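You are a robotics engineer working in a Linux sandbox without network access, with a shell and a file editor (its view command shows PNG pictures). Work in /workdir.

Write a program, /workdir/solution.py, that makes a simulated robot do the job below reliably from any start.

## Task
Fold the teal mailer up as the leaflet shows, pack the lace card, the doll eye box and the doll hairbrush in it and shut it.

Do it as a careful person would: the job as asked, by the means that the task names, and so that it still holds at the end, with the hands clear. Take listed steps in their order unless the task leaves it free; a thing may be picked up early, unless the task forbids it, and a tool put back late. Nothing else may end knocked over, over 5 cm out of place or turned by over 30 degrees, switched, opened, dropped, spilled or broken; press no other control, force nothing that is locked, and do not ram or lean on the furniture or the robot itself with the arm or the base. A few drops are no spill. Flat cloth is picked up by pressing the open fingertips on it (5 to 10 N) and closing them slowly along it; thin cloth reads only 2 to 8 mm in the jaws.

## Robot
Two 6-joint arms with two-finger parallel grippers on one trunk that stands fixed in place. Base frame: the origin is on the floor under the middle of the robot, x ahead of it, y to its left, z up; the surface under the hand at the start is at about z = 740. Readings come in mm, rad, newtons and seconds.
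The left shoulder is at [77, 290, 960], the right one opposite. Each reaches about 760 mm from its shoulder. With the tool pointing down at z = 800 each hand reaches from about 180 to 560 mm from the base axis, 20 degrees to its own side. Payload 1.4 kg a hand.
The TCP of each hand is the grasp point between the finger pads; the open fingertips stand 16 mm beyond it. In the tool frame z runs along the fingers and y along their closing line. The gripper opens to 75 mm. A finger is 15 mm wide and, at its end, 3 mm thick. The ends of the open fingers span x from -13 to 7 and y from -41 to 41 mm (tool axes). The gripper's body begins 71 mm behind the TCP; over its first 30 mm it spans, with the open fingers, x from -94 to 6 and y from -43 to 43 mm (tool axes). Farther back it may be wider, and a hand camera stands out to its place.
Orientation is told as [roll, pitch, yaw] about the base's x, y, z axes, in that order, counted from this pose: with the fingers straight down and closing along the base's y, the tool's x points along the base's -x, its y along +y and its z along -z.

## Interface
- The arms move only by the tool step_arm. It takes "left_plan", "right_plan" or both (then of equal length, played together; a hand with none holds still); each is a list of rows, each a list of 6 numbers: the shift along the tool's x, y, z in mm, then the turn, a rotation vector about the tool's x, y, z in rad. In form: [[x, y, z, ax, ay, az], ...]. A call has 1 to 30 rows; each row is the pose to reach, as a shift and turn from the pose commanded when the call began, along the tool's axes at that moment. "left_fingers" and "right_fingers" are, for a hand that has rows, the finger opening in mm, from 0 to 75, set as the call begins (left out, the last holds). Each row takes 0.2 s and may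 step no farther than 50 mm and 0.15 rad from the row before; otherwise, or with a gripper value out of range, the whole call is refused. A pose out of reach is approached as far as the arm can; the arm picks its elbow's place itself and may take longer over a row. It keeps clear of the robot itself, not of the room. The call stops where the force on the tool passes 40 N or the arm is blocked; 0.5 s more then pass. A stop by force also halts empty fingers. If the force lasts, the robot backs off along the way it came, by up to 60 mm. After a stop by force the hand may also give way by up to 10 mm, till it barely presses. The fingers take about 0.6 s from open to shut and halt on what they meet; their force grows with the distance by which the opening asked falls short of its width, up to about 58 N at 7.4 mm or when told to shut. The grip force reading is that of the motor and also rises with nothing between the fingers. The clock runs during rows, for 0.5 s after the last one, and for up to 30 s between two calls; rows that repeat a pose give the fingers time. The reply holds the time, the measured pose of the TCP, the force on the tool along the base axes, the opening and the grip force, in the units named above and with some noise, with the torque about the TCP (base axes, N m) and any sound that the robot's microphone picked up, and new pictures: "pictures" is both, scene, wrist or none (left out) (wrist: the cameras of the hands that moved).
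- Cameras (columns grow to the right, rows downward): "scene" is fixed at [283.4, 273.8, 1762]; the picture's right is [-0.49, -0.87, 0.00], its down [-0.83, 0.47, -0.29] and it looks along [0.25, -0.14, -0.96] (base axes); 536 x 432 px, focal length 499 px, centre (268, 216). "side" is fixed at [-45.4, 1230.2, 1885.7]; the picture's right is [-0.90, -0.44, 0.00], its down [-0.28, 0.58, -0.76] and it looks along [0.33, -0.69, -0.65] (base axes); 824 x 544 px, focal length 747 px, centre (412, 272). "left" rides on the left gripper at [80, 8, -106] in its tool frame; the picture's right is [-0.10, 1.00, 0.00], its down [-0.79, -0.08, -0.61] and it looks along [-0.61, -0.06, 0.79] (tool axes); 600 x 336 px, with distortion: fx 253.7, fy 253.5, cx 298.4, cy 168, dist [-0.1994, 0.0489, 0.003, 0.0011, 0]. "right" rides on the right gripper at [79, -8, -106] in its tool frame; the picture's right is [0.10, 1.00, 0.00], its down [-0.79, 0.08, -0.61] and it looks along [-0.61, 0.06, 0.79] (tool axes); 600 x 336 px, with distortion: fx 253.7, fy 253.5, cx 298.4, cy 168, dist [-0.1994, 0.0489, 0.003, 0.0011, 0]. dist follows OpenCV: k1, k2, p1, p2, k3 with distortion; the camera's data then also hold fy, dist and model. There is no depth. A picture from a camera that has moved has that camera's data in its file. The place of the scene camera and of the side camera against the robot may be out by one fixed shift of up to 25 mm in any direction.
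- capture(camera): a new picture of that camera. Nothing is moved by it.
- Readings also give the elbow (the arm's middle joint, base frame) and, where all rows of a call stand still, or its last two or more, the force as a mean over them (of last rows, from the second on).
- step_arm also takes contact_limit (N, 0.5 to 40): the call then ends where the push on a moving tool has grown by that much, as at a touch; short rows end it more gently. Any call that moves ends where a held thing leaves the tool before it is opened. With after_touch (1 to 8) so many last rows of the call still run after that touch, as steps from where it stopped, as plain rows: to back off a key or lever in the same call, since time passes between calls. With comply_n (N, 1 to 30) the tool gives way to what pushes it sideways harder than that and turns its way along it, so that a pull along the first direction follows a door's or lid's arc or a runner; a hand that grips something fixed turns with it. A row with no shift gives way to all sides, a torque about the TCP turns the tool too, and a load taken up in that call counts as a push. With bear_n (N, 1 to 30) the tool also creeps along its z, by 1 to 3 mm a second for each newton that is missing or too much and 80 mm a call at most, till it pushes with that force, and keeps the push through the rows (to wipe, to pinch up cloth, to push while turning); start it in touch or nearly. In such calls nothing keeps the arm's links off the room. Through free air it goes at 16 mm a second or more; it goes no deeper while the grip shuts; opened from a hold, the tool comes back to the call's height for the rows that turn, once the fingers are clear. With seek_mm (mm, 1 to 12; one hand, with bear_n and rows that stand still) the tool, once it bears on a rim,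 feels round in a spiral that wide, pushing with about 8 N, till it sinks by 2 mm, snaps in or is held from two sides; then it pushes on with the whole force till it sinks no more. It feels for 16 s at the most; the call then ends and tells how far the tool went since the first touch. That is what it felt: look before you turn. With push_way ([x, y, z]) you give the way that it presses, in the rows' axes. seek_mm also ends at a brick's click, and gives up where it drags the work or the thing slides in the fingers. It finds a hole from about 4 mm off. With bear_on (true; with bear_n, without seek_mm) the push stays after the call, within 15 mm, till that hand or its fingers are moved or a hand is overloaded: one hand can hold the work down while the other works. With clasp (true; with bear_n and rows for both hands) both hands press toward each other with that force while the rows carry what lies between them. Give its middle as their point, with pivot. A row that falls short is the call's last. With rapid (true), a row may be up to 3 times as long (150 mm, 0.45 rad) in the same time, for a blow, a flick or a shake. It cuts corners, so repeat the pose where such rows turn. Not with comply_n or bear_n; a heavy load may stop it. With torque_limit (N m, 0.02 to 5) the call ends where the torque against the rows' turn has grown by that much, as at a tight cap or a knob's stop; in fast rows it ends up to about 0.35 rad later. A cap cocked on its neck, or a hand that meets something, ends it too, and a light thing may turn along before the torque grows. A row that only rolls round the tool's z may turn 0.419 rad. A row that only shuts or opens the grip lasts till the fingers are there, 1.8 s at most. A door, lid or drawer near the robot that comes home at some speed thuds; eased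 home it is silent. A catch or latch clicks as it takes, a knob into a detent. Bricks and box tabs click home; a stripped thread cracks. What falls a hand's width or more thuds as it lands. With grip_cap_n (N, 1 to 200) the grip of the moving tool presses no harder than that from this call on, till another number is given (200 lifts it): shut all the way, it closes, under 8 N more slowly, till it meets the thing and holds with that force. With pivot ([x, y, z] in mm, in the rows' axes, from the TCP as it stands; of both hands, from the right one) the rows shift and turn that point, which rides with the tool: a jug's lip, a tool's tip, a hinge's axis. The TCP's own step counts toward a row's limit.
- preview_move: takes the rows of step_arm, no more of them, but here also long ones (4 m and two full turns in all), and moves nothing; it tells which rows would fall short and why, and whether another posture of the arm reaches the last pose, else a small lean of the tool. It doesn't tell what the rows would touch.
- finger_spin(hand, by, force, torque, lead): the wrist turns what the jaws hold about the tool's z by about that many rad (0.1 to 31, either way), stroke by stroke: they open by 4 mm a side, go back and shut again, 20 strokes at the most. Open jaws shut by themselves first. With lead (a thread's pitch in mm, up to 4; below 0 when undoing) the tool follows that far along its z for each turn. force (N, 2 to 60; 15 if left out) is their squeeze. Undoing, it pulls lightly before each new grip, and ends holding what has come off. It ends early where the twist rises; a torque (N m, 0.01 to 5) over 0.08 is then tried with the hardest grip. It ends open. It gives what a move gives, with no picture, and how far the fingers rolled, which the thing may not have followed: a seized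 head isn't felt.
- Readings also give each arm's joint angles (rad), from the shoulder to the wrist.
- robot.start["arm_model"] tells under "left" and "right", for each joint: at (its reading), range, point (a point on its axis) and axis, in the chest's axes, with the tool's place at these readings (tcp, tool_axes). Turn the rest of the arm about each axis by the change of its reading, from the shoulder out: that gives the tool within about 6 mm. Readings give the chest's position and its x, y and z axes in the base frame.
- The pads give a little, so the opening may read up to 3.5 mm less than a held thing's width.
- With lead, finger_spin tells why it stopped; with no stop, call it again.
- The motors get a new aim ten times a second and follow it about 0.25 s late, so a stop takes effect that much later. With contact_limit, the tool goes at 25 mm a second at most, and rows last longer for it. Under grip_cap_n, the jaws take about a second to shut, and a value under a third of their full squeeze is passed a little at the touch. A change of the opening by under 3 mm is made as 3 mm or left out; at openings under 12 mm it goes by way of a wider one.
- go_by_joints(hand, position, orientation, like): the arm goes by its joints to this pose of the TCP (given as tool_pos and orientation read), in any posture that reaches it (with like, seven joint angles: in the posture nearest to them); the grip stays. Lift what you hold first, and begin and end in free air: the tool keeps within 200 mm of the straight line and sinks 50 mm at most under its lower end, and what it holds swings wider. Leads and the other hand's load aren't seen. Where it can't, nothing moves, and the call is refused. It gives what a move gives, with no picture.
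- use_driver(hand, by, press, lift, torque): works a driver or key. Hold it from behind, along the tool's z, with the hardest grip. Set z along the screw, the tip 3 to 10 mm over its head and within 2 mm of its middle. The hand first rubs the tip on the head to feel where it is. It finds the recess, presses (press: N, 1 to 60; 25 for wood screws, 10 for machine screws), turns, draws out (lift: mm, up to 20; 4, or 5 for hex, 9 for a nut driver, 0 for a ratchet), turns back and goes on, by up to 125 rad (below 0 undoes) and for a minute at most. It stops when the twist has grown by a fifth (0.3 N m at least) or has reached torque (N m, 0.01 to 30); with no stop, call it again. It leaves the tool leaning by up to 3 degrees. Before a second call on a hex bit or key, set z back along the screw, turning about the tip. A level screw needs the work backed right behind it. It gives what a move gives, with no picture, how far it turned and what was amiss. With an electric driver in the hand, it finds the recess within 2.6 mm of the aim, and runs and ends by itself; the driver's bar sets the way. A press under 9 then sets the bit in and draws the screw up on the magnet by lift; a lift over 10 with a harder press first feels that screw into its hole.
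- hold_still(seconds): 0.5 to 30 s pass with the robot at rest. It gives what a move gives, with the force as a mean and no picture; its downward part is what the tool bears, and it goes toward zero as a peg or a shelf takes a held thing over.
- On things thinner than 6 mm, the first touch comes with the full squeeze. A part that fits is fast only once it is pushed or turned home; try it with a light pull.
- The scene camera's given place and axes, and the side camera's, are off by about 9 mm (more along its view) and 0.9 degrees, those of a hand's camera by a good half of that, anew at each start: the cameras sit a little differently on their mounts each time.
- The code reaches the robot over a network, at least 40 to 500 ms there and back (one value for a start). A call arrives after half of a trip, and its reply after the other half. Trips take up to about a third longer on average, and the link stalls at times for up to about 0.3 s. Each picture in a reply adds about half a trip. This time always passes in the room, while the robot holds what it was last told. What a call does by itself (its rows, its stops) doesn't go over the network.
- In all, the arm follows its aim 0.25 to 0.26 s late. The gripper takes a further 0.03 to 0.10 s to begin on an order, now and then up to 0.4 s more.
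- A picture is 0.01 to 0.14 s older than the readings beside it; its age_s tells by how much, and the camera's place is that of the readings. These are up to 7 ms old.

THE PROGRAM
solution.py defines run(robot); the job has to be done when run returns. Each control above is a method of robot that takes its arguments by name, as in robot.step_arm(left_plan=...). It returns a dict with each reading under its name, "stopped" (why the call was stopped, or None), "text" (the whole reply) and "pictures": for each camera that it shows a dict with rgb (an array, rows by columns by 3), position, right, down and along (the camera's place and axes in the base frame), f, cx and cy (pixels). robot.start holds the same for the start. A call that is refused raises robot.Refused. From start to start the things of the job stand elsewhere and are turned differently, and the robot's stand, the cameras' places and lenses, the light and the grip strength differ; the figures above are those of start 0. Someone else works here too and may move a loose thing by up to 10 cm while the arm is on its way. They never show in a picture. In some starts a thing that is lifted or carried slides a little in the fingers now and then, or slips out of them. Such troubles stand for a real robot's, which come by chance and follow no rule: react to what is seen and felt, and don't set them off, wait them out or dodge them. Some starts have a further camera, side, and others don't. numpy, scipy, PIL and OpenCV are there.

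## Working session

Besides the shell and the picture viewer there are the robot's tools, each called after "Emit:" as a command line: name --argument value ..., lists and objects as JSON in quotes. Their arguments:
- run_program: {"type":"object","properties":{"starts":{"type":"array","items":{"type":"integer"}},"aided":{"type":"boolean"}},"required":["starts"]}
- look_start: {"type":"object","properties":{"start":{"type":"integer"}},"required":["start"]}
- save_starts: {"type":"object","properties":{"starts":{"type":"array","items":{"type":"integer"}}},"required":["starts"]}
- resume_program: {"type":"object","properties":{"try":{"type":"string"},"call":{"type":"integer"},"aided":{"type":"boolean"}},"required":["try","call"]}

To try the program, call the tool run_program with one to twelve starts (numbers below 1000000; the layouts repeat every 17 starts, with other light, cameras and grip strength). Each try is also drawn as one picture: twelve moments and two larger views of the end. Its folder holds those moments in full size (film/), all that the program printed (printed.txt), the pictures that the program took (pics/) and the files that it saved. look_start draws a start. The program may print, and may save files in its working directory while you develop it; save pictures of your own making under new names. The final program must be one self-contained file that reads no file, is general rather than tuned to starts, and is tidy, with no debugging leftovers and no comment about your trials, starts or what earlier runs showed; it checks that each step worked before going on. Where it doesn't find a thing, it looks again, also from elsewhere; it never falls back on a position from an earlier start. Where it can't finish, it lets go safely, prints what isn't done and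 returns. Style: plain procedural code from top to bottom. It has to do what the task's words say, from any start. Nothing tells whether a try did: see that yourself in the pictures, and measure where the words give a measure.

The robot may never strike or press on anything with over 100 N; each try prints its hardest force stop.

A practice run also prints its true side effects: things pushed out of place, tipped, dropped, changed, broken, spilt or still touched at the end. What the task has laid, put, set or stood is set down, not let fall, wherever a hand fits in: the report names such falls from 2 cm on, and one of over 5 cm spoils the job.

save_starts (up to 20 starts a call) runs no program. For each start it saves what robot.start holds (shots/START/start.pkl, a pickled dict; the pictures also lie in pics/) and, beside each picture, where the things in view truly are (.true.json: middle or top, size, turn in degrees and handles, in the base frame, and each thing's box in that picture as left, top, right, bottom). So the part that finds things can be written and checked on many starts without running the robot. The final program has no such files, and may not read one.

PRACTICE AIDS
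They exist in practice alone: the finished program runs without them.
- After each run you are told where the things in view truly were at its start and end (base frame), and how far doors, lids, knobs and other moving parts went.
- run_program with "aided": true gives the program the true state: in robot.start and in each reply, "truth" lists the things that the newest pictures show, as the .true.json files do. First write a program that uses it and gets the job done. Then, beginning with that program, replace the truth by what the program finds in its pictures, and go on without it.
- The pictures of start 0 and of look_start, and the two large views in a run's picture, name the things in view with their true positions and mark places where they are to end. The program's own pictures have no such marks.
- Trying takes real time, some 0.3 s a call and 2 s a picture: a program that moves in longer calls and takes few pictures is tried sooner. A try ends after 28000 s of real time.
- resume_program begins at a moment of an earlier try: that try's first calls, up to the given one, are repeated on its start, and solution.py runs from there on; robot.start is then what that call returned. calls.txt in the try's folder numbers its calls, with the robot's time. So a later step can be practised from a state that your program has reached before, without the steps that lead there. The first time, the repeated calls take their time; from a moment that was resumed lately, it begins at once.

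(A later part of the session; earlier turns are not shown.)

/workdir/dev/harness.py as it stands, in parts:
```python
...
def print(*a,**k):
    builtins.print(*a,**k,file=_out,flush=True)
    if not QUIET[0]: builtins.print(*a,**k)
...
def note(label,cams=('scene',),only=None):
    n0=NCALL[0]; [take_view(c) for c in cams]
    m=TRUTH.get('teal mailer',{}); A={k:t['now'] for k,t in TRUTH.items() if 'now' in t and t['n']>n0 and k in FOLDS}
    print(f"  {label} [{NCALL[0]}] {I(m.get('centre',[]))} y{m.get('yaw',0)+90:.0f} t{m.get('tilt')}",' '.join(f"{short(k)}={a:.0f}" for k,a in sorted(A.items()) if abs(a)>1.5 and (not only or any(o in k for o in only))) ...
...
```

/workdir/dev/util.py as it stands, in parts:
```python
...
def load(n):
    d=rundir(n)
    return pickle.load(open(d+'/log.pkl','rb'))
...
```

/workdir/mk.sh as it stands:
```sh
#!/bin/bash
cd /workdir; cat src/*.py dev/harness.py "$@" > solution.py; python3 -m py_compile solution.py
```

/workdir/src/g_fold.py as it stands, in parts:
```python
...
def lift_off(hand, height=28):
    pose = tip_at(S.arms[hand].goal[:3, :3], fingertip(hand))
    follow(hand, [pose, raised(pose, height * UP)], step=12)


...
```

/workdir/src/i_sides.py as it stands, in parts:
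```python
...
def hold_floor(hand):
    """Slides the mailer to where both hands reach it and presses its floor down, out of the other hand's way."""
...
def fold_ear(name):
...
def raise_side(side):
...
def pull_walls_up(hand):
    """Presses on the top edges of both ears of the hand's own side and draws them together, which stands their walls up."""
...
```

```bash
cd /workdir && cat dev/lg.py; python3 dev/lg.py 86.1 right 578 596 86.1:555
```

```text
# lg.py run hand lo hi [ck]: tip in the mailer's frame (of checkpoint ck), error, force
exec(open('/workdir/dev/off.py').read())
L=load(sys.argv[1]); h=sys.argv[2]; lo,hi=int(sys.argv[3]),int(sys.argv[4]); B=np.eye(4); B[2,3]=-740
if len(sys.argv)>5:
    r,c=sys.argv[5].split(':'); from_run(r,c); B=inverse(on_table(*S.mailer.place))
I=lambda x:' '.join('%d'%round(v) for v in x)
for e in L['log']:
    if lo<=e['n']<=hi and e['name']!='capture':
        t=apply(B@e['true'][h],TIP); g=apply(B@e['goal'][h],TIP); r=e['r']
        print(e['n'],'tip',I(t),'| err',I(t-g),'| rot %d'%np.degrees(np.linalg.norm(rotvec_of(e['true'][h][:3,:3].T@e['goal'][h][:3,:3]))),'| F',I(r[h+'_contact_force']),'| w',r[h+'_grip_width'],(r['stopped'] or '')[:60],'CLICK'*r['text'].count('click'))
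578 tip -8 -30 2 | err 0 -1 -3 | rot 0 | F 0 -1 14 | w 0.0  
579 tip -8 -30 2 | err 0 -1 -3 | rot 0 | F 0 -1 13 | w 0.0  
580 tip -8 -30 2 | err 0 -1 -3 | rot 0 | F 1 -1 14 | w 0.0  
581 tip -9 -30 30 | err -1 0 0 | rot 0 | F -1 0 -2 | w 0.0  
582 tip -1 -97 99 | err -1 -2 -2 | rot 0 | F 0 -1 1 | w 75.0  
583 tip -1 -97 99 | err -1 -2 -2 | rot 0 | F 0 -1 1 | w 75.0  
584 tip 0 -95 81 | err 0 0 1 | rot 0 | F 0 0 2 | w 75.0  
585 tip 7 -96 73 | err 7 -1 -1 | rot 1 | F 0 -1 5 | w 75.0  
586 tip 5 -96 72 | err 5 -1 -1 | rot 0 | F -2 -3 5 | w 70.8  
587 tip 4 -96 72 | err 4 -1 0 | rot 0 | F 7 2 7 | w 66.6  
588 tip 2 -97 71 | err 2 -2 0 | rot 0 | F -2 -5 8 | w 62.4  
589 tip 0 -99 60 | err 0 -4 -11 | rot 0 | F 5 0 8 | w 59.1  
590 tip -8 -101 60 | err -8 -6 -9 | rot 2 | F 0 -1 3 | w 54.9  
591 tip -6 -101 58 | err -6 -6 -11 | rot 2 | F 0 -2 5 | w 51.0  
592 tip -6 -100 56 | err -6 -5 -11 | rot 1 | F 1 -1 6 | w 46.8  
593 tip -4 -101 54 | err -4 -6 -12 | rot 1 | F -4 -3 6 | w 42.9  
594 tip -13 -106 39 | err -13 -11 -27 | rot 3 | F 1 0 1 | w 39.0  
595 tip -13 -106 39 | err -13 -11 -27 | rot 3 | F 1 -1 2 | w 39.0  
596 tip -13 -106 38 | err -13 -11 -27 | rot 3 | F 1 -1 2 | w 39.0  
```

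```bash
cd /workdir && python3 dev/lg.py 86.2 right 562 606 86.2:539 | cut -c1-110; python3 dev/lg.py 86.2 left 586 606 86.2:539| cut -c1-110
```

```text
562 tip -13 -31 0 | err -5 -2 -5 | rot 1 | F 0 1 14 | w 0.0  
563 tip -13 -31 0 | err -5 -2 -5 | rot 1 | F 0 2 14 | w 0.0  
564 tip -13 -31 0 | err -5 -2 -5 | rot 1 | F 0 0 14 | w 0.0  
565 tip -12 -33 26 | err 1 -3 -3 | rot 0 | F -1 -1 -2 | w 0.0  
566 tip 2 -95 100 | err 2 0 -2 | rot 0 | F -4 -3 0 | w 74.5  
567 tip -3 -94 78 | err -3 1 -3 | rot 0 | F -2 -2 0 | w 74.5  
568 tip -2 -95 73 | err -2 0 -1 | rot 0 | F -2 -1 5 | w 74.5  
569 tip -3 -97 72 | err -3 -2 -1 | rot 0 | F -3 -3 4 | w 71.4  
570 tip -3 -99 72 | err -3 -4 -1 | rot 1 | F 2 3 7 | w 67.2  
571 tip -3 -99 71 | err -3 -4 0 | rot 1 | F 2 3 8 | w 63.0  
572 tip -3 -99 69 | err -3 -4 -1 | rot 1 | F -4 -5 9 | w 58.6  
573 tip -3 -99 68 | err -3 -4 -2 | rot 1 | F 0 -1 12 | w 54.1  
574 tip -3 -99 68 | err -3 -4 -1 | rot 1 | F 0 0 11 | w 50.7  
575 tip -2 -99 66 | err -2 -4 -2 | rot 0 | F 1 0 13 | w 46.0  
576 tip -2 -99 64 | err -2 -4 -3 | rot 1 | F -5 -6 14 | w 42.3  
577 tip -2 -98 63 | err -2 -3 -2 | rot 0 | F 2 0 15 | w 38.5  
578 tip -2 -98 61 | err -2 -3 -3 | rot 0 | F 1 -2 15 | w 33.8  
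579 tip -2 -98 62 | err -2 -3 -2 | rot 1 | F -4 -7 12 | w 33.9  
580 tip -2 -99 62 | err -2 -4 -2 | rot 1 | F -3 -5 12 | w 33.9  
581 tip -2 -99 62 | err -2 -4 -2 | rot 1 | F -4 -4 11 | w 33.9  
582 tip -2 -99 62 | err -2 -4 -2 | rot 1 | F -4 -5 13 | w 33.9  
583 tip -2 -99 62 | err -2 -4 -2 | rot 1 | F -4 -4 11 | w 33.9  
584 tip -2 -98 62 | err -2 -3 -2 | rot 1 | F -4 -5 11 | w 33.9  
585 tip -1 -100 65 | err -1 -5 1 | rot 1 | F 1 1 3 | w 34.4 stopped in row 6 (left hand): the held thing left 
586 tip -2 -96 62 | err -2 -1 -2 | rot 0 | F 2 1 15 | w 33.8  
587 tip -1 -95 62 | err -1 0 -2 | rot 0 | F 4 1 14 | w 33.6  
588 tip -1 -95 62 | err -1 0 -2 | rot 0 | F 3 1 14 | w 33.4  
589 tip -1 -95 62 | err -1 0 -2 | rot 0 | F 2 0 15 | w 33.4  
590 tip -1 -95 62 | err -1 0 -2 | rot 0 | F 3 1 14 | w 33.4  
591 tip -1 -95 62 | err -1 0 -2 | rot 0 | F 2 0 16 | w 33.6  
592 tip -1 -95 62 | err -1 0 -2 | rot 0 | F 2 1 14 | w 33.6  
593 tip -1 -95 62 | err -1 0 -2 | rot 0 | F 2 0 15 | w 33.8  
594 tip -1 -95 62 | err -1 0 -2 | rot 0 | F 3 0 15 | w 33.8  
595 tip -1 -94 62 | err -1 1 -2 | rot 0 | F 1 0 15 | w 33.8  
596 tip -1 -94 66 | err -1 1 2 | rot 0 | F 3 2 2 | w 34.4 stopped in row 5 (right hand): the force on the tool
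597 tip -2 -93 66 | err -2 2 1 | rot 0 | F 1 1 0 | w 34.6  
598 tip -2 -93 65 | err -2 2 1 | rot 0 | F 1 1 2 | w 34.6  
599 tip -2 -93 65 | err 0 0 0 | rot 0 | F 2 1 1 | w 34.6  
600 tip -3 -99 109 | err -2 -1 -6 | rot 0 | F -1 0 -2 | w 34.6  
601 tip -14 -91 117 | err -13 7 2 | rot 3 | F -2 1 1 | w 34.4  
602 tip -4 -104 117 | err -2 -5 2 | rot 1 | F -2 -2 -1 | w 34.6  
603 tip -4 -104 117 | err -2 -5 2 | rot 1 | F 0 -1 -1 | w 34.6  
604 tip -25 -132 177 | err 14 28 -53 | rot 8 | F -1 0 -2 | w 34.6  
605 tip -39 -159 229 | err 1 2 -1 | rot 0 | F 0 2 -1 | w 0.0  
606 tip -39 -158 229 | err 0 2 -1 | rot 0 | F 5 4 3 | w 0.0  
586 tip 11 93 17 | err -3 -1 -3 | rot 0 | F 0 -1 4 | w 14.4  
587 tip 11 94 14 | err -3 -1 -3 | rot 0 | F -1 -1 10 | w 14.2  
588 tip 11 96 14 | err -3 1 -1 | rot 0 | F -4 -1 12 | w 8.8  
589 tip 11 98 13 | err -3 3 -1 | rot 0 | F -2 0 21 | w 8.7  
590 tip 10 97 13 | err -4 2 0 | rot 1 | F -5 2 23 | w 8.8  
591 tip 9 97 11 | err -5 2 -1 | rot 1 | F -3 2 26 | w 8.8  
592 tip 8 97 9 | err -6 3 -2 | rot 1 | F -3 2 27 | w 8.8  
593 tip 9 96 9 | err -5 2 -2 | rot 1 | F -2 1 27 | w 13.8  
594 tip 7 96 9 | err -7 1 -2 | rot 1 | F -1 0 27 | w 13.7  
595 tip 11 94 12 | err -3 0 1 | rot 0 | F -4 -1 22 | w 13.8  
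596 tip 12 96 14 | err -2 1 2 | rot 0 | F -1 1 3 | w 8.7 stopped in row 5 (right hand): the force on the tool 
597 tip 14 93 15 | err 2 -3 1 | rot 0 | F 1 -1 2 | w 28.6  
598 tip -6 96 57 | err -4 1 -3 | rot 1 | F 0 1 -4 | w 28.6  
599 tip -5 96 57 | err -4 1 -3 | rot 1 | F 0 2 -2 | w 28.8  
600 tip -5 96 57 | err -4 0 -3 | rot 1 | F 0 1 -3 | w 28.6  
601 tip -77 120 214 | err -36 -40 -16 | rot 88 | F -1 0 -7 | w 30.1  
602 tip -35 158 226 | err 6 -2 -4 | rot 0 | F -3 -2 -3 | w 8.1  
603 tip -34 159 226 | err 7 -1 -4 | rot 1 | F 0 0 -2 | w 8.1  
604 tip -34 159 226 | err 7 -1 -4 | rot 1 | F 0 0 -2 | w 8.1  
605 tip -34 159 226 | err 7 -1 -4 | rot 1 | F -1 -1 -3 | w 8.1  
606 tip -34 159 226 | err 7 -1 -4 | rot 1 | F 0 0 -2 | w 8.1  
```

```bash
cd /workdir && cat > dev/x.py <<'EOF'
RESUME=('086_start1',555)
def main():
    hold_floor('right'); raise_side('left'); lift_off('right')
    WATCH.update(every=1,cams=('scene','right'),only=('right','front','back'))
    note('pre',('scene','right'))
    pull_walls_up('right')
EOF
./mk.sh dev/x.py
```

```text
(no output)
```

Emit:
resume_program --try "086_start1" --call 555 --aided true

```text
start 1: the program ran to its end; ended at 1051 s after 64 calls; force stops 0; side effects: mailer right front ear is still touched; mailer right back ear is still touched; mailer left inner is still touched; picture: runs/087_start1/film.png
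truly, at the start (base frame, mm): teal mailer middle [345.0, 260.0, 741.0], turned -66.0 degrees; lace card middle [525.0, -63.0, 748.0], turned 119.0 degrees; teal mailer inside top [349.0, 262.0, 743.0], turned -66.0 degrees; doll eye box middle [437.0, -122.0, 748.0], turned 161.0 degrees; doll hairbrush middle [600.0, -67.0, 748.0], turned 96.0 degrees; pinned hair strip middle [285.0, -496.0, 756.0], turned 0.0 degrees; pinned hair strip middle [341.0, -496.0, 756.0], turned 0.0 degrees; teal mailer back wall middle [435.0, 300.0, 741.0], turned to -0.0 degrees (shut 90.0, open 0.0); pinned hair strip middle [397.0, -496.0, 756.0], turned 0.0 degrees; teal mailer front wall middle [256.0, 221.0, 741.0], turned to 0.0 degrees (shut 90.0, open 0.0); teal mailer right outer wall middle [399.0, 137.0, 741.0], turned to -0.0 degrees (shut 90.0, open 0.0); teal mailer right back ear middle [483.0, 187.0, 741.0], turned to 0.0 degrees (shut 90.0, open 0.0); teal mailer left outer wall middle [291.0, 384.0, 741.0], turned to 0.0 degrees (shut 90.0, open 0.0); pinned hair strip middle [453.0, -496.0, 756.0], turned 0.0 degrees; teal mailer right front ear middle [306.0, 109.0, 741.0], turned to -0.0 degrees (shut 90.0, open 0.0); teal mailer left back ear middle [384.0, 412.0, 741.0], turned to 0.0 degrees (shut 90.0, open 0.0)
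truly, at the end (base frame, mm): teal mailer middle [386.0, 117.0, 741.0], turned -90.0 degrees; lace card middle [517.0, -118.0, 748.0], turned -158.0 degrees; teal mailer inside top [390.0, 117.0, 743.0], turned -90.0 degrees; doll eye box middle [238.0, -109.0, 748.0], turned -98.0 degrees; doll hairbrush middle [503.0, -346.0, 748.0], turned -64.0 degrees; teal mailer left inner wall middle [385.0, 180.0, 808.0], turned to 100.3 degrees (shut 90.0, open 0.0); teal mailer left wall top middle [385.0, 214.0, 818.0], turned to 10.3 degrees (shut 90.0, open 0.0); teal mailer left front ear middle [347.0, 211.0, 780.0], turned to 90.0 degrees (shut 90.0, open 0.0); teal mailer left outer wall middle [385.0, 215.0, 778.0], turned to 90.3 degrees (shut 90.0, open 0.0); teal mailer right front ear middle [347.0, 19.0, 780.0], turned to 85.2 degrees (shut 90.0, open 0.0); teal mailer right back ear middle [425.0, 18.0, 780.0], turned to 82.9 degrees (shut 90.0, open 0.0); teal mailer left back ear middle [424.0, 211.0, 780.0], turned to 90.0 degrees (shut 90.0, open 0.0); teal mailer right outer wall middle [386.0, -18.0, 741.0], turned to 0.0 degrees (shut 90.0, open 0.0); teal mailer right lid wing middle [467.0, 2.0, 873.0], turned to 0.1 degrees (shut 90.0, open 0.0); teal mailer front wall middle [320.0, 116.0, 777.0], turned to 82.9 degrees (shut 90.0, open 0.0); teal mailer right wall top middle [386.0, -58.0, 742.0], turned to 0.1 degrees (shut 90.0, open 0.0)
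truly, parts that move: teal mailer back wall turns from 90 (shut) to 0 (open) degrees: -0 at the start, -0.1 to 145.6 on the way, 67.2 at the end; teal mailer front wall turns from 90 (shut) to 0 (open) degrees: 0 at the start, 0 to 143.1 on the way, 82.9 at the end; teal mailer right outer wall turns from 90 (shut) to 0 (open) degrees: -0 at the start, -0.1 to 0.2 on the way, 0 at the end; teal mailer right back ear turns from 90 (shut) to 0 (open) degrees: 0 at the start, -6.7 to 163.7 on the way, 82.9 at the end; teal mailer left outer wall turns from 90 (shut) to 0 (open) degrees: 0 at the start, -0.1 to 91.7 on the way, 90.3 at the end; teal mailer right front ear turns from 90 (shut) to 0 (open) degrees: -0 at the start, -16.8 to 165.8 on the way, 85.2 at the end; teal mailer left back ear turns from 90 (shut) to 0 (open) degrees: 0 at the start, -18.9 to 167 on the way, 90 at the end; teal mailer left inner wall turns from 90 (shut) to 0 (open) degrees: 0 at the start, 0 to 100.3 on the way, 100.3 at the end
real 44 cpu 2 sim 1050.7
```

```bash
cd /workdir && cat runs/087_start1/out.txt | cut -c1-220; cat dev/show.py | head -20
```

```text
  pre [583] 386 116 741 y0 t0 back=67 front=69 LBear=94 LFear=94 Linner=98 Louter=92 Ltop=12 Lwing=27 RBear=84 RFear=86
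  r push 0 0 -5|tip -2 -96 74|lag 2 1 -0|w71 [589] 386 116 741 y0 t0 front=69 LBear=94 LFear=94 RBear=84 RFear=86
  r push 0 0 -6|tip -1 -97 73|lag 1 2 -0|w66 [592] 386 116 741 y0 t0 front=70 LBear=94 LFear=94 RBear=84 RFear=86
  r push 0 0 -8|tip -2 -97 72|lag 2 2 -1|w63 [595] 386 116 741 y0 t0 front=72 LBear=94 LFear=94 RBear=83 RFear=86
  r push 0 0 -9|tip -2 -97 71|lag 2 2 -1|w58 [598] 386 116 741 y0 t0 front=73 LBear=94 LFear=94 RBear=83 RFear=86
  r push 1 1 -10|tip -1 -97 70|lag 1 2 -0|w54 [601] 386 116 741 y0 t0 front=75 LBear=93 LFear=93 RBear=83 RFear=85
  r push 1 1 -11|tip -0 -98 69|lag 0 3 -0|w50 [604] 386 117 741 y0 t0 front=77 LBear=93 LFear=93 RBear=83 RFear=85
  r push 1 1 -12|tip -1 -97 68|lag 1 2 -0|w47 [607] 386 117 741 y0 t0 front=78 LBear=92 LFear=93 RBear=83 RFear=85
  r push 1 1 -14|tip -1 -97 67|lag 1 2 -0|w42 [610] 386 117 741 y0 t0 front=80 LBear=92 LFear=92 RBear=83 RFear=85
  r push 1 1 -15|tip -1 -98 65|lag 1 3 0|w38 [613] 386 117 741 y0 t0 front=81 LBear=91 LFear=91 RBear=83 RFear=85
  r push 1 2 -16|tip -1 -97 64|lag 1 2 0|w34 [616] 386 117 741 y0 t0 front=83 LBear=90 LFear=90 RBear=83 RFear=85
  r push 1 2 -16|tip -1 -97 64|lag 1 2 0|w34 [619] 386 117 741 y0 t0 front=83 LBear=90 LFear=90 RBear=83 RFear=85
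real 44 cpu 2 sim 1050.7
import sys; sys.path.insert(0,'/workdir/dev')
from util import *
if __name__=='__main__':
    # show.py run cols scale crop(x0,y0,x1,y1|-) n | lo-hi[:cam] ...
    V=load(sys.argv[1])['views']; cols=int(sys.argv[2]); sc=float(sys.argv[3]); crop=sys.argv[4]; ims=[]
    for a in sys.argv[5:]:
        r=a.split(':'); lo,hi=map(int,(r[0].split('-')*2)[:2])
        for v in V:
            if lo<=v.n<=hi and (len(r)<2 or v.name in r[1]):
                im=v.picture['rgb']
                if v.name in('left','right'): im=im[::-1,::-1]
                if crop!='-': x0,y0,x1,y1=map(int,crop.split(',')); im=im[y0:y1,x0:x1]
                im=cv2.resize(im,None,fx=sc,fy=sc,interpolation=cv2.INTER_CUBIC if sc>1 else cv2.INTER_AREA); im=(255*(im/255)**.8).astype(np.uint8)
                cv2.putText(im,f'{v.n} {v.name}',(3,14),0,.5,(255,255,0),1); ims.append(im)
    wr('a',grid(ims,cols))
```

```bash
cd /workdir && cat > tmp/g9.py <<'EOF'
import pickle,glob,sys,os,types,numpy as np
for d in sorted(glob.glob('runs/08[46]_start*')):
    row=[];last=None
    for f in sorted(glob.glob(d+'/ck_*.pkl'),key=lambda f:int(f.split('_')[-1][:-4])):
        A=pickle.load(open(f,'rb'))['mailer'].angles
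        if A['front']<50: continue
        k=tuple(A[n]>60 for n in ('right front ear','right back ear','left front ear','left back ear','left outer'))
        if k!=last: row.append(f"[{f.split('_')[-1][:-4]}]{A['front']:.0f}/{A['back']:.0f}")
        last=k
        if k[-1]: break
    print(d[5:],*row)
EOF
python3 tmp/g9.py; cat > dev/x.py <<'EOF'
RESUME=('086_start1',463)
def main():
    WATCH.update(every=1,cams=('side','left'),only=('right back','back'))
    fold_ear('right back ear'); note('end',('side','left'))
EOF
./mk.sh dev/x.py
```

```text
084_start1
084_start3 [456]80/77 [484]75/77 [512]75/71 [539]75/71 [567]75/69 [656]91/87
084_start4 [347]80/76 [376]74/76 [404]74/68 [431]75/68 [459]75/69 [544]91/87
084_start6 [397]81/77 [425]75/77 [453]75/71 [480]75/71 [508]75/70 [586]91/87
084_start7 [489]81/78 [518]76/78 [546]76/69 [573]75/69 [601]75/68 [686]92/87
084_start8 [454]80/70 [482]75/70 [511]75/65 [538]75/65 [566]75/65 [655]92/87
086_start0 [357]80/78 [386]74/78 [414]74/71 [441]75/71 [469]75/69 [552]91/87
086_start1 [417]78/74 [463]74/74 [492]74/67 [520]71/67 [548]71/67
086_start2 [420]82/77 [449]76/76 [477]76/71 [504]76/71 [532]76/70
086_start3 [362]80/78 [391]75/77 [419]75/68 [446]74/68 [474]74/67 [557]91/87
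086_start5 [336]76/76 [383]71/75 [411]71/70 [439]71/70 [468]71/69 [544]89/87
086_start8 [431]72/69 [477]65/68 [505]65/66 [592]67/66 [620]67/67 [719]91/88
```

Emit:
resume_program --try "086_start1" --call 463 --aided true

```text
start 1: the program ran to its end; ended at 858 s after 47 calls; force stops 0; side effects: none; picture: runs/088_start1/film.png
truly, at the start (base frame, mm): teal mailer middle [345.0, 260.0, 741.0], turned -66.0 degrees; lace card middle [525.0, -63.0, 748.0], turned 119.0 degrees; teal mailer inside top [349.0, 262.0, 743.0], turned -66.0 degrees; doll eye box middle [437.0, -122.0, 748.0], turned 161.0 degrees; doll hairbrush middle [600.0, -67.0, 748.0], turned 96.0 degrees; pinned hair strip middle [285.0, -496.0, 756.0], turned 0.0 degrees; pinned hair strip middle [341.0, -496.0, 756.0], turned 0.0 degrees; teal mailer back wall middle [435.0, 300.0, 741.0], turned to -0.0 degrees (shut 90.0, open 0.0); pinned hair strip middle [397.0, -496.0, 756.0], turned 0.0 degrees; teal mailer front wall middle [256.0, 221.0, 741.0], turned to 0.0 degrees (shut 90.0, open 0.0); teal mailer right outer wall middle [399.0, 137.0, 741.0], turned to -0.0 degrees (shut 90.0, open 0.0); teal mailer right back ear middle [483.0, 187.0, 741.0], turned to 0.0 degrees (shut 90.0, open 0.0); teal mailer left outer wall middle [291.0, 384.0, 741.0], turned to 0.0 degrees (shut 90.0, open 0.0); pinned hair strip middle [453.0, -496.0, 756.0], turned 0.0 degrees; teal mailer right front ear middle [306.0, 109.0, 741.0], turned to -0.0 degrees (shut 90.0, open 0.0); teal mailer left back ear middle [384.0, 412.0, 741.0], turned to 0.0 degrees (shut 90.0, open 0.0)
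truly, at the end (base frame, mm): teal mailer middle [386.0, 116.0, 741.0], turned -90.0 degrees; lace card middle [517.0, -118.0, 748.0], turned -158.0 degrees; teal mailer inside top [390.0, 116.0, 743.0], turned -90.0 degrees; doll eye box middle [238.0, -109.0, 748.0], turned -98.0 degrees; doll hairbrush middle [503.0, -346.0, 748.0], turned -64.0 degrees; teal mailer right outer wall middle [386.0, -19.0, 742.0], turned to 0.0 degrees (shut 90.0, open 0.0); teal mailer right back ear middle [436.0, 19.0, 785.0], turned to 85.2 degrees (shut 90.0, open 0.0); teal mailer front wall middle [313.0, 116.0, 776.0], turned to 72.4 degrees (shut 90.0, open 0.0); teal mailer right wall top middle [386.0, -58.0, 742.0], turned to 0.2 degrees (shut 90.0, open 0.0); teal mailer right front ear middle [340.0, 19.0, 783.0], turned to 85.9 degrees (shut 90.0, open 0.0); teal mailer right inner wall middle [386.0, -96.0, 751.0], turned to 15.1 degrees (shut 90.0, open 0.0); teal mailer left front ear middle [313.0, 239.0, 775.0], turned to -1.5 degrees (shut 90.0, open 0.0); teal mailer back wall middle [462.0, 117.0, 775.0], turned to 66.8 degrees (shut 90.0, open 0.0); teal mailer left outer wall middle [385.0, 251.0, 742.0], turned to 0.0 degrees (shut 90.0, open 0.0); teal mailer right lid wing middle [499.0, 2.0, 864.0], turned to 0.1 degrees (shut 90.0, open 0.0); teal mailer left back ear middle [464.0, 239.0, 773.0], turned to -6.6 degrees (shut 90.0, open 0.0)
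truly, parts that move: teal mailer back wall turns from 90 (shut) to 0 (open) degrees: -0 at the start, -0.1 to 145.6 on the way, 66.8 at the end; teal mailer front wall turns from 90 (shut) to 0 (open) degrees: 0 at the start, 0 to 143.1 on the way, 72.4 at the end; teal mailer right outer wall turns from 90 (shut) to 0 (open) degrees: -0 at the start, -0.1 to 0.2 on the way, 0 at the end; teal mailer right back ear turns from 90 (shut) to 0 (open) degrees: 0 at the start, -6.7 to 162.9 on the way, 85.2 at the end; teal mailer left outer wall turns from 90 (shut) to 0 (open) degrees: 0 at the start, -0.1 to 0.2 on the way, 0 at the end; teal mailer right front ear turns from 90 (shut) to 0 (open) degrees: -0 at the start, -16.8 to 165.8 on the way, 85.9 at the end; teal mailer left back ear turns from 90 (shut) to 0 (open) degrees: 0 at the start, -18.9 to 3.9 on the way, -6.6 at the end; teal mailer left inner wall turns from 90 (shut) to 0 (open) degrees: 0 at the start, 0 to 52.6 on the way, 21 at the end
real 35 cpu 1 sim 857.9
```

```bash
cd /workdir && cat runs/088_start1/out.txt | cut -c1-220
```

```text
  r push -1 -0 0|tip 75 -136 8|lag 1 0 2|w0 [473] 386 116 741 y0 t0 back=74 LBear=-7 RBear=4
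  r push -1 0 0|tip 69 -138 10|lag -2 1 2|w0 [476] 386 116 741 y0 t0 back=74 LBear=-7 RBear=11
  r push -1 0 1|tip 60 -136 12|lag -1 -0 2|w0 [479] 386 116 741 y0 t0 back=74 LBear=-7 RBear=20
  r push -1 0 1|tip 51 -135 17|lag -2 2 1|w0 [482] 386 116 741 y0 t0 back=74 LBear=-7 RBear=31
  r push -1 1 1|tip 38 -127 21|lag 0 0 -1|w0 [485] 386 116 741 y0 t0 back=74 LBear=-7 RBear=51
  r push -0 2 1|tip 28 -114 25|lag 1 -1 -2|w0 [488] 386 116 741 y0 t0 back=73 LBear=-7 RBear=72
  r push 0 2 0|tip 25 -99 27|lag -0 -1 -2|w0 [491] 386 116 741 y0 t0 back=72 LBear=-7 RBear=91
  r push 1 2 -0|tip 30 -83 29|lag -5 -2 -5|w0 [494] 386 116 741 y0 t0 back=72 LBear=-7 RBear=112
  r push 1 2 -1|tip 34 -73 24|lag -5 -0 -1|w0 [497] 386 116 741 y0 t0 back=72 LBear=-7 RBear=126
  r push 2 1 -1|tip 40 -65 20|lag -3 2 1|w0 [500] 386 116 741 y0 t0 back=71 LBear=-7 RBear=140
  r push 2 1 -1|tip 48 -58 21|lag -4 -0 -2|w0 [503] 386 116 741 y0 t0 back=69 LBear=-7 RBear=155
  r push 2 1 -1|tip 51 -55 18|lag -2 -0 -1|w0 [506] 386 116 741 y0 t0 back=69 LBear=-7 RBear=163
  end [510] 386 116 741 y0 t0 back=67 front=72 LBear=-7 RBear=85 RFear=86 Rinner=15
real 35 cpu 1 sim 857.9
```

```bash
cd /workdir && cat > tmp/g10.py <<'EOF'
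import sys; sys.path.insert(0,'dev')
from util import *
for run,ns in (('86.2',(595,596)),('86.5',(528,529))):
    for e in load(run)['log']:
        if e['n'] in ns: print(run,e['n'],e['r']['text'][:900].replace('\n',' | '),'\n')
EOF
python3 tmp/g10.py; grep -n "^59[3-6]" runs/086_start2/calls.txt | cut -c1-300;  python3 dev/lg.py 86.5 left 520 530 86.5:475| cut -c1-110
```

```text
86.2 595 time_s: 1252.2 | left_tool_pos: [408.8, 207.4, 764.8] | left_orientation: [-0.021, -0.558, 0.044] | left_contact_force: [-3.9, -1.0, 22.2] | left_mean force: [-4.75, -0.36, 21.48] | left_torque: [0.11, 0.71, 0.17] | left_grip_width: 13.8 | left_grip_force: 0.1 | left_joint angles: [0.297, 0.429, 0.0, 2.346, -0.173, 1.728, 0.29] | left_elbow: [183.9, 261.9, 1200.0] | right_tool_pos: [396.1, 34.3, 825.4] | right_orientation: [-0.049, -0.284, 1.551] | right_contact_force: [1.3, -0.1, 15.3] | right_mean force: [1.68, 0.16, 14.56] | right_torque: [-0.17, 0.12, -0.02] | right_grip_width: 33.8 | right_grip_force: 0.1 | right_joint angles: [0.789, 0.789, 0.0, 1.333, 0.778, 1.412, -0.737] | right_elbow: [206.0, -153.1, 1145.9] | left joints allow a turn about the tool's z of: [2.443, -1.745] | chest position: [-0.3, -0.2, 959.8] | chest axes: [[1.0, 0.0, 0.0006], [0.0, 1.0, 0.0002], [-0.0006, -0.0002, 1.0]] 

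86.2 596 time_s: 1254.1 | left_tool_pos: [410.2, 208.6, 766.7] | left_orientation: [-0.025, -0.566, 0.047] | left_contact_force: [-0.8, 1.0, 2.9] | left_mean force: [-0.08, -1.8, 20.46] | left_torque: [-0.13, 0.15, 0.0] | left_grip_width: 8.7 | left_grip_force: 35.5 | left_joint angles: [0.293, 0.424, 0.0, 2.349, -0.178, 1.728, 0.288] | left_elbow: [183.1, 263.3, 1200.9] | right_tool_pos: [396.8, 34.3, 829.1] | right_orientation: [-0.051, -0.29, 1.55] | right_contact_force: [2.9, 2.4, 2.4] | right_mean force: [1.73, 0.21, 15.35] | right_torque: [-0.03, 0.13, -0.01] | right_grip_width: 34.4 | right_grip_force: 0.0 | right_joint angles: [0.787, 0.782, 0.0, 1.33, 0.784, 1.41, -0.735] | right_elbow: [204.8, -154.0, 1147.0] | left joints allow a turn about the tool's z of: [1.571, -1.745] | chest position: [0.1, 0.0, 959.8] | chest axes: [[1.0, 0.0, 0.0001], [0.0, 1.0, 0.0], [-0.0001, 0.0, 1.0]] | stops so far: 1, the hardest at 40 N | stopped in 

86.5 528 time_s: 898.7 | left_tool_pos: [387.1, 206.3, 770.2] | left_orientation: [-0.035, -0.579, 0.07] | left_contact_force: [-4.3, 0.5, 23.7] | left_mean force: [-4.98, 1.1, 24.47] | left_torque: [0.06, 0.04, -0.04] | left_grip_width: 8.3 | left_grip_force: 36.5 | left_joint angles: [0.325, 0.353, 0.0, 2.452, -0.216, 1.751, 0.333] | left_elbow: [165.1, 264.2, 1208.0] | right_tool_pos: [388.9, 16.8, 823.2] | right_orientation: [-0.023, -0.204, 1.648] | right_contact_force: [0.1, -2.4, 14.3] | right_mean force: [0.23, -2.35, 13.82] | right_torque: [-0.12, 0.05, 0.04] | right_grip_width: 33.8 | right_grip_force: 0.1 | right_joint angles: [0.787, 0.794, 0.0, 1.326, 0.869, 1.431, -0.846] | right_elbow: [206.9, -152.0, 1145.0] | left joints allow a turn about the tool's z of: [2.618, -1.745] | chest position: [-0.6, -0.3, 960.0] | chest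 axes: [[1.0, 0.0, 0.0006], [0.0, 1.0, 0.0002], [-0.0006, -0.0002, 1.0]] 

86.5 529 time_s: 899.6 | left_tool_pos: [386.9, 205.0, 767.4] | left_orientation: [-0.04, -0.576, 0.073] | left_contact_force: [-0.1, 1.0, 2.0] | left_torque: [-0.06, 0.03, -0.05] | left_grip_width: 13.4 | left_grip_force: 0.1 | left_joint angles: [0.325, 0.365, 0.0, 2.45, -0.227, 1.745, 0.337] | left_elbow: [168.0, 264.2, 1207.0] | right_tool_pos: [390.0, 13.7, 825.2] | right_orientation: [-0.028, -0.192, 1.646] | right_contact_force: [1.3, -0.9, 3.4] | right_torque: [0.03, 0.08, 0.0] | right_grip_width: 34.2 | right_grip_force: 0.1 | right_joint angles: [0.785, 0.792, 0.0, 1.323, 0.88, 1.443, -0.848] | right_elbow: [207.1, -153.1, 1146.0] | left joints allow a turn about the tool's z of: [2.443, -1.745] | chest position: [-0.1, -0.1, 960.0] | chest axes: [[1.0, 0.0, 0.0], [0.0, 1.0, 0.0], [0.0, 0.0, 1.0]] | heard: click, click | stops so far: 1, the hardest at 40 N | stopped in row 2 (left hand): the force on the tool passed its limit at 

593:593 1247.9 s step_arm
594:594 1249.7 s step_arm
595:595 1252.2 s step_arm
596:596 1254.1 s step_arm
520 tip 16 78 25 | err 2 -3 0 | rot 0 | F 0 -1 4 | w 45.0  
521 tip 16 93 22 | err 2 -1 2 | rot 0 | F -1 -1 5 | w 15.2  
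522 tip 16 93 22 | err 2 -2 0 | rot 0 | F 2 -1 0 | w 15.2  
523 tip 14 94 21 | err 0 0 -1 | rot 0 | F 4 0 1 | w 11.5  
524 tip 14 96 20 | err 0 2 -1 | rot 0 | F -3 2 8 | w 9.0  
525 tip 13 96 19 | err -1 2 -1 | rot 0 | F -1 -1 15 | w 8.3  
526 tip 13 97 18 | err -1 2 0 | rot 0 | F -3 0 20 | w 8.3  
527 tip 12 96 18 | err -2 2 -1 | rot 0 | F -7 2 22 | w 8.3  
528 tip 12 97 16 | err -2 2 -1 | rot 0 | F -4 0 24 | w 8.3  
529 tip 12 96 14 | err -2 1 -3 | rot 0 | F 0 1 2 | w 13.4 stopped in row 2 (left hand): the force on the tool 
530 tip 12 97 13 | err 0 1 0 | rot 0 | F -1 0 1 | w 13.4  
```

```bash
cd /workdir && python3 dev/lg.py 86.8 left 508 513 86.8:525| cut -c1-110; python3 dev/lg.py 86.8 left 549 554 86.8:525| cut -c1-110;python3 dev/lg.py 86.8 left 569 578 86.8:525| cut -c1-110; python3 dev/show.py 86.8 2 1 - 520-525; grep -n "" runs/086_start8/out.txt | sed -n '1,32p' | cut -c1-200
```

```text
508 tip -41 160 233 | err -2 0 3 | rot 0 | F 0 -1 -1 | w 0.0  
509 tip -41 160 233 | err -1 0 3 | rot 0 | F 0 -1 -1 | w 0.0  
510 tip -91 163 36 | err 2 17 6 | rot 3 | F 1 2 1 | w 0.0  
511 tip -99 145 28 | err -5 -1 -2 | rot 0 | F -1 1 2 | w 0.0  
512 tip -99 124 6 | err -14 -7 -1 | rot 0 | F -1 1 2 | w 0.0 stopped in row 7 (left hand): the force on the to
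513 tip -99 124 6 | err 0 0 0 | rot 0 | F -1 2 2 | w 0.0  
549 tip -40 160 228 | err -1 0 -2 | rot 0 | F -1 0 -1 | w 0.0  
550 tip -91 164 36 | err 3 18 6 | rot 4 | F 0 1 3 | w 0.0  
551 tip -98 145 28 | err -4 -1 -2 | rot 0 | F 0 0 2 | w 0.0  
552 tip -98 125 6 | err -13 -6 0 | rot 3 | F -6 -1 11 | w 0.0  
553 tip -98 124 6 | err -21 -11 -1 | rot 5 | F -9 -1 13 | w 0.0  
554 tip -99 126 6 | err -1 2 0 | rot 0 | F -1 1 2 | w 0.0  
569 tip -92 163 35 | err 2 17 5 | rot 3 | F 0 1 2 | w 0.0  
570 tip -98 146 27 | err -4 0 -3 | rot 0 | F -1 2 3 | w 0.0  
571 tip -99 125 6 | err -13 -6 0 | rot 3 | F -6 -2 10 | w 0.0  
572 tip -98 124 6 | err -21 -11 -1 | rot 5 | F -9 0 13 | w 0.0  
573 tip -62 138 16 | err 7 1 5 | rot 1 | F 0 1 -2 | w 0.0  
574 tip -58 139 16 | err 3 3 1 | rot 1 | F -3 -1 1 | w 0.0  
575 tip -54 135 16 | err -2 2 -3 | rot 1 | F -4 2 3 | w 0.0  
576 tip -43 126 21 | err -2 0 -2 | rot 0 | F -4 0 1 | w 0.0  
577 tip -29 114 28 | err 4 -1 0 | rot 0 | F -3 1 1 | w 0.0  
578 tip -29 98 30 | err -1 -1 0 | rot 0 | F -4 1 1 | w 0.0  
1:  find card:s75(-2 8 -2) card:r53(10 -85 49) card:r72(-2 5 0)  box:s75(-4 8 -2)  box:r85(-3 6 0)  box:r87(-1 6 0) rush:s88(-0 7 -2) rush:r86(-0 5 -2) rush:r65(32 31 -148)
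2:ready 24 station 475 -250 ck 97
3:  pick[107] c0.0 p29 t0 w14 rush:r84(1 8 0)
4:clear_way t184 (355 187 -11) off -3 5 -0 s93  ck 121
5:  find card:l57(-0 3 0) card:r3(-292 130 -31) card:s74(-2 8 -2)  box:l80(-2 5 0)  box:r0(-296 200 -82)  box:s75(-4 8 -2) rush:l74(3 -2 6) rush:r1(-229 283 -56) rush:s89(-1 6 1)
6:  pick[132] c3.9 p40 t195 w48 card:r71(-1 7 0)
7:clear_way t238 (355 187 -11) off -3 5 0 s94  ck 147
8:  find card:l64(0 1 2) card:r3(-212 196 80) card:s73(-3 7 0)  box:l82(0 4 -2)  box:r0(-292 202 -82)  box:s74(-4 8 -2) rush:l67(33 -15 96) rush:r0(-166 272 -58) rush:s88(-1 6 1)
9:slide_bla t277 (377 112 -0) off -4 6 1 s93  ck 165
10:fold t310 (377 111 -0) off -4 6 -0 s94 Rinner=19/18 ck 186
11:fold t339 (377 110 -0) off -3 5 -0 s94 front=17/17 ck 207
12:fold t371 (377 109 -0) off -4 5 -0 s94 Linner=18/20 ck 226
13:fold t405 (377 108 -0) off -2 5 -0 s94 Lwing=28/27 ck 247
14:fold t508 (318 94 18) off -2 5 0 s14,76,10,76 back=78/78 lift_b~7 bend_b~18 ck 311
15:  sure 313 71 105
16:slide_bla t546 (387 123 6) off -4 6 0 s95 back=68/68 ck 329
17:  pick[335] c0.0 p29 t0 w44 card:r62(-1 6 2)
18:clear_way t590 (417 147 18) off -4 5 1 s31,96  ck 352
19:  find card:l54(18 -52 -41) card:r32(-7 163 -12) card:s65(-3 8 2)  box:l74(-4 5 8)  box:r2(-301 224 89)  box:s76(-4 8 -2) rush:l86(-0 -1 3) rush:r28(59 251 78) rush:s76(0 5 4)
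20:  pick[358] c0.0 p29 t0 w44 card:r61(-3 7 2)
21:clear_way t638 (414 148 16) off -3 5 0 s92  ck 375
22:  find card:l48(-44 194 -34) card:r31(12 494 63) card:s75(-2 8 1)  box:l40(-75 -259 52)  box:r36(127 136 11)  box:s75(-4 8 -2) rush:l87(-0 -1 3) rush:r29(54 245 78) rush:s41(2 166 -49)
23:slide_bla t674 (392 115 1) off -4 6 1 s98  ck 393
24:fold t733 (411 109 -3) off -3 6 0 s98 front=72/71 rub_up~23 fold_f~23 ck 431
25:slide_bla t764 (384 120 0) off -4 6 0 s98  ck 449
26:fold t827 (384 120 0) off -4 6 0 s97 front=65/64 RFear=89/86 fold_e~10 ck 477
27:fold t880 (384 120 0) off -4 6 0 s98 RBear=84/84 fold_e~9 ck 505
28:STOPPED 512 stopped in row 7 (left hand): the force on the tool passed its limit at 40 N (the readings are from after the stop); the commanded pose is now the measured one
29:  at 512 ['fold_ear', 'follow', 'send'] Backing off: stopped in row 7 (left hand): the force on the tool passed its limit at 40 N (the readings are from after the stop); the commanded pose is now t
30:fold t929 (384 120 0) off -4 6 0 s98 LFear=1/1 ck 525
31:STOPPED 532 stopped in row 7 (left hand): the force on the tool passed its limit at 40 N (the readings are from after the stop); the commanded pose is now the measured one
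32:  at 532 ['fold_ear', 'follow', 'send'] Backing off: stopped in row 7 (left hand): the force on the tool passed its limit at 40 N (the readings are from after the stop); the commanded pose is now t
```

```bash
cd /workdir && python3 dev/lg.py 86.8 left 401 424 86.8:393| cut -c1-70 > tmp/o1; python3 dev/lg.py 86.1 left 388 411 86.1:380| cut -c1-70 > tmp/o2; python3 dev/lg.py 86.0 left 327 350 86.0:357| cut -c1-70 > tmp/o3; paste tmp/o1 tmp/o2 tmp/o3 | sed 's/| rot [0-9]* //g; s/| w 0.0//g' | column -t -s$'\t'
```

```text
bash: column: command not found
```

```bash
cd /workdir && paste tmp/o1 tmp/o2 tmp/o3 | sed 's/| rot [0-9]* //g; s/| w 0.0//g; s/tip //g; s/err //g' | expand -t 46
```

```text
401 -135 60 3 | 0 0 1 | F -6 0 3              388 -132 61 11 | 1 1 1 | F -5 1 -3            327 -140 61 -1 | -2 3 -3 | F -6 0 1   
402 -132 60 11 | 0 0 1 | F -7 1 -1            389 -129 61 17 | 1 1 0 | F -5 0 -3            328 -136 61 10 | 0 3 0 | F -4 1 -3   
403 -129 61 18 | 0 1 1 | F -4 0 -4            390 -124 62 25 | 1 2 0 | F -4 -1 -3           329 -133 61 17 | -1 2 -1 | F -6 0 -2   
404 -125 61 24 | -1 1 0 | F -6 -1 -1          391 -122 61 31 | -2 1 -1 | F -4 0 -3          330 -129 61 23 | -1 2 -2 | F -5 2 -4   
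405 -123 62 30 | -4 2 -2 | F -3 0 -5          392 -120 62 36 | -5 2 -2 | F -2 -1 -2         331 -125 60 30 | -2 2 -1 | F -4 -1 -3   
406 -120 62 35 | -6 2 -2 | F -3 -2 -4         393 -116 61 41 | -9 1 -3 | F 0 -1 -3          332 -120 60 35 | -3 2 -2 | F -4 0 -3   
407 -118 61 39 | -11 1 -3 | F 0 -1 -2         394 -113 61 45 | -12 1 -4 | F -4 -3 -1        333 -115 60 41 | -4 1 -3 | F 0 -1 -3   
408 -112 61 46 | -12 1 -2 | F -3 0 1          395 -109 61 49 | -16 1 -4 | F -3 0 0          334 -107 59 47 | -4 1 -1 | F 1 1 -4   
409 -111 60 47 | -18 0 -4 | F -2 1 0          396 -100 60 54 | -15 0 -2 | F -10 0 6         335 -101 59 51 | -5 0 -1 | F -2 -1 1   
410 -102 59 52 | -17 -1 -2 | F -11 0 5        397 -96 59 56 | -19 -1 -2 | F -8 2 8          336 -93 60 56 | -5 1 0 | F -5 2 9   
411 -100 58 52 | -23 -2 -5 | F -6 3 7         398 -68 57 66 | 0 -3 6 | F -7 -2 3            337 -78 59 61 | 2 1 3 | F -4 1 6   
412 -90 57 54 | -21 -3 -4 | F -11 1 7         399 -61 57 62 | 1 -3 3 | F -3 0 6             338 -69 57 60 | 3 -1 1 | F -2 -1 4   
413 -85 57 56 | -23 -3 -3 | F -9 3 10         400 -56 57 58 | -4 -3 0 | F -4 -2 5           339 -65 57 59 | 0 -2 0 | F -3 -1 4   
414 -56 55 64 | -4 -5 6 | F -7 -2 4           401 -48 60 52 | -6 0 -4 | F -5 -2 3           340 -60 57 56 | -5 -2 -2 | F -5 -1 4   
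415 -48 61 51 | -6 1 -5 | F -4 -2 3           402 -36 59 49 | -3 -1 -3 | F -6 -1 5          341 -49 58 53 | -4 -1 -2 | F -3 -1 3   
416 -45 62 42 | -12 2 -10 | F -6 -1 3         403 -28 60 44 | -1 0 -3 | F -4 -2 5           342 -40 58 50 | -4 -1 -2 | F -3 -2 5   
417 -38 62 39 | -11 2 -9 | F -5 -1 3          404 -23 60 41 | -1 0 -3 | F -3 -3 4           343 -32 59 45 | -2 0 -3 | F -3 -1 4   
418 -30 62 36 | -7 2 -7 | F -7 -3 5           405 -19 61 36 | 0 1 -4 | F -6 -2 9            344 -28 60 41 | -2 0 -3 | F -4 -2 6   
419 -23 62 32 | -4 2 -8 | F -6 -2 6           406 -17 61 34 | -1 1 -3 | F -5 -2 11          345 -24 60 37 | -2 1 -3 | F -8 -1 10   
420 -18 63 28 | -2 3 -9 | F -5 -2 8           407 -15 61 32 | -1 1 -2 | F -10 -2 13         346 -21 60 35 | -2 1 -2 | F -11 1 15   
421 -17 63 26 | -2 3 -8 | F -7 -3 12          408 -90 60 50 | 1 0 -2 | F -3 1 1             347 -20 60 34 | -2 1 -1 | F -12 4 18   
422 -93 59 51 | -2 -1 -1 | F -3 1 0           409 -99 65 97 | 1 0 2 | F 0 -2 0              348 -93 59 50 | 1 0 -1 | F -2 1 0   
423 -101 65 97 | -1 0 2 | F 0 -1 -4           410 -99 65 97 | 1 0 2 | F 1 0 -2              349 -103 63 97 | 0 0 2 | F 1 -1 -2   
424 -101 66 97 | -1 1 2 | F 0 0 -3            411 -36 160 229 | 0 0 -1 | F -3 1 -2          350 -102 63 97 | 1 0 2 | F 1 -1 -2   
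```

```bash
cd /workdir && python3 dev/lg.py 86.8 right 699 706 86.8:627| cut -c1-80; python3 dev/lg.py 86.3 right 536 544 86.3:481| cut -c1-80;python3 dev/lg.py 86.0 right 530 539 86.0:476| cut -c1-80
```

```text
699 tip 0 -103 63 | err 0 -8 -2 | rot 1 | F -1 -5 18 | w 33.5  CLICKCLICK
700 tip -1 -103 63 | err -1 -8 -2 | rot 2 | F 0 -4 19 | w 33.5  
701 tip 0 -104 62 | err 0 -9 -2 | rot 2 | F 0 -4 18 | w 33.5  
702 tip 0 -104 63 | err 0 -9 0 | rot 2 | F -4 -8 10 | w 33.7  
703 tip -1 -101 63 | err -1 -10 0 | rot 1 | F -5 -10 11 | w 33.5  
704 tip -3 -59 60 | err -3 28 -3 | rot 5 | F -2 -2 5 | w 34.9  
705 tip -3 -57 59 | err -3 30 -4 | rot 5 | F -3 -3 5 | w 34.9  
706 tip -3 -57 59 | err -3 30 -5 | rot 6 | F -2 -4 4 | w 34.9  
536 tip 0 -95 63 | err 0 0 -2 | rot 0 | F -2 -3 17 | w 33.8  
537 tip 0 -96 63 | err 0 -1 -2 | rot 0 | F -3 -2 18 | w 33.8  
538 tip 1 -86 65 | err 1 9 2 | rot 2 | F -2 -1 8 | w 34.3  
539 tip 2 -68 63 | err 2 23 -1 | rot 4 | F -5 -4 5 | w 35.1  
540 tip 2 -68 62 | err 2 19 -1 | rot 3 | F -3 1 7 | w 34.8  
541 tip 3 -69 62 | err 3 15 -1 | rot 3 | F -4 0 8 | w 34.6  
542 tip 2 -71 63 | err 2 13 -1 | rot 3 | F 2 6 6 | w 34.3  
543 tip 1 -70 101 | err -1 1 -2 | rot 0 | F -3 -4 -2 | w 35.1  
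544 tip 1 -70 101 | err -1 2 -1 | rot 0 | F -1 -2 -1 | w 35.1  
530 tip 0 -96 64 | err 0 -1 -1 | rot 0 | F -2 0 16 | w 33.8  
531 tip 0 -97 64 | err 0 -2 -1 | rot 0 | F -2 0 16 | w 33.8  
532 tip 0 -97 64 | err 0 -2 -1 | rot 0 | F -2 -1 17 | w 33.8  
533 tip 0 -79 64 | err 0 16 1 | rot 3 | F 0 0 7 | w 35.3  
534 tip 1 -78 64 | err 1 13 0 | rot 2 | F -2 0 8 | w 34.6  
535 tip 1 -78 63 | err 1 9 0 | rot 1 | F -5 -3 8 | w 34.6  
536 tip 0 -78 63 | err 0 6 0 | rot 1 | F -5 -3 9 | w 34.6  
537 tip 1 -79 64 | err 1 5 0 | rot 1 | F 1 5 7 | w 34.6  
538 tip 1 -79 102 | err 0 0 -1 | rot 0 | F 2 2 -1 | w 35.3  
539 tip 1 -78 102 | err 0 1 -1 | rot 0 | F 1 2 -2 | w 35.3  
```

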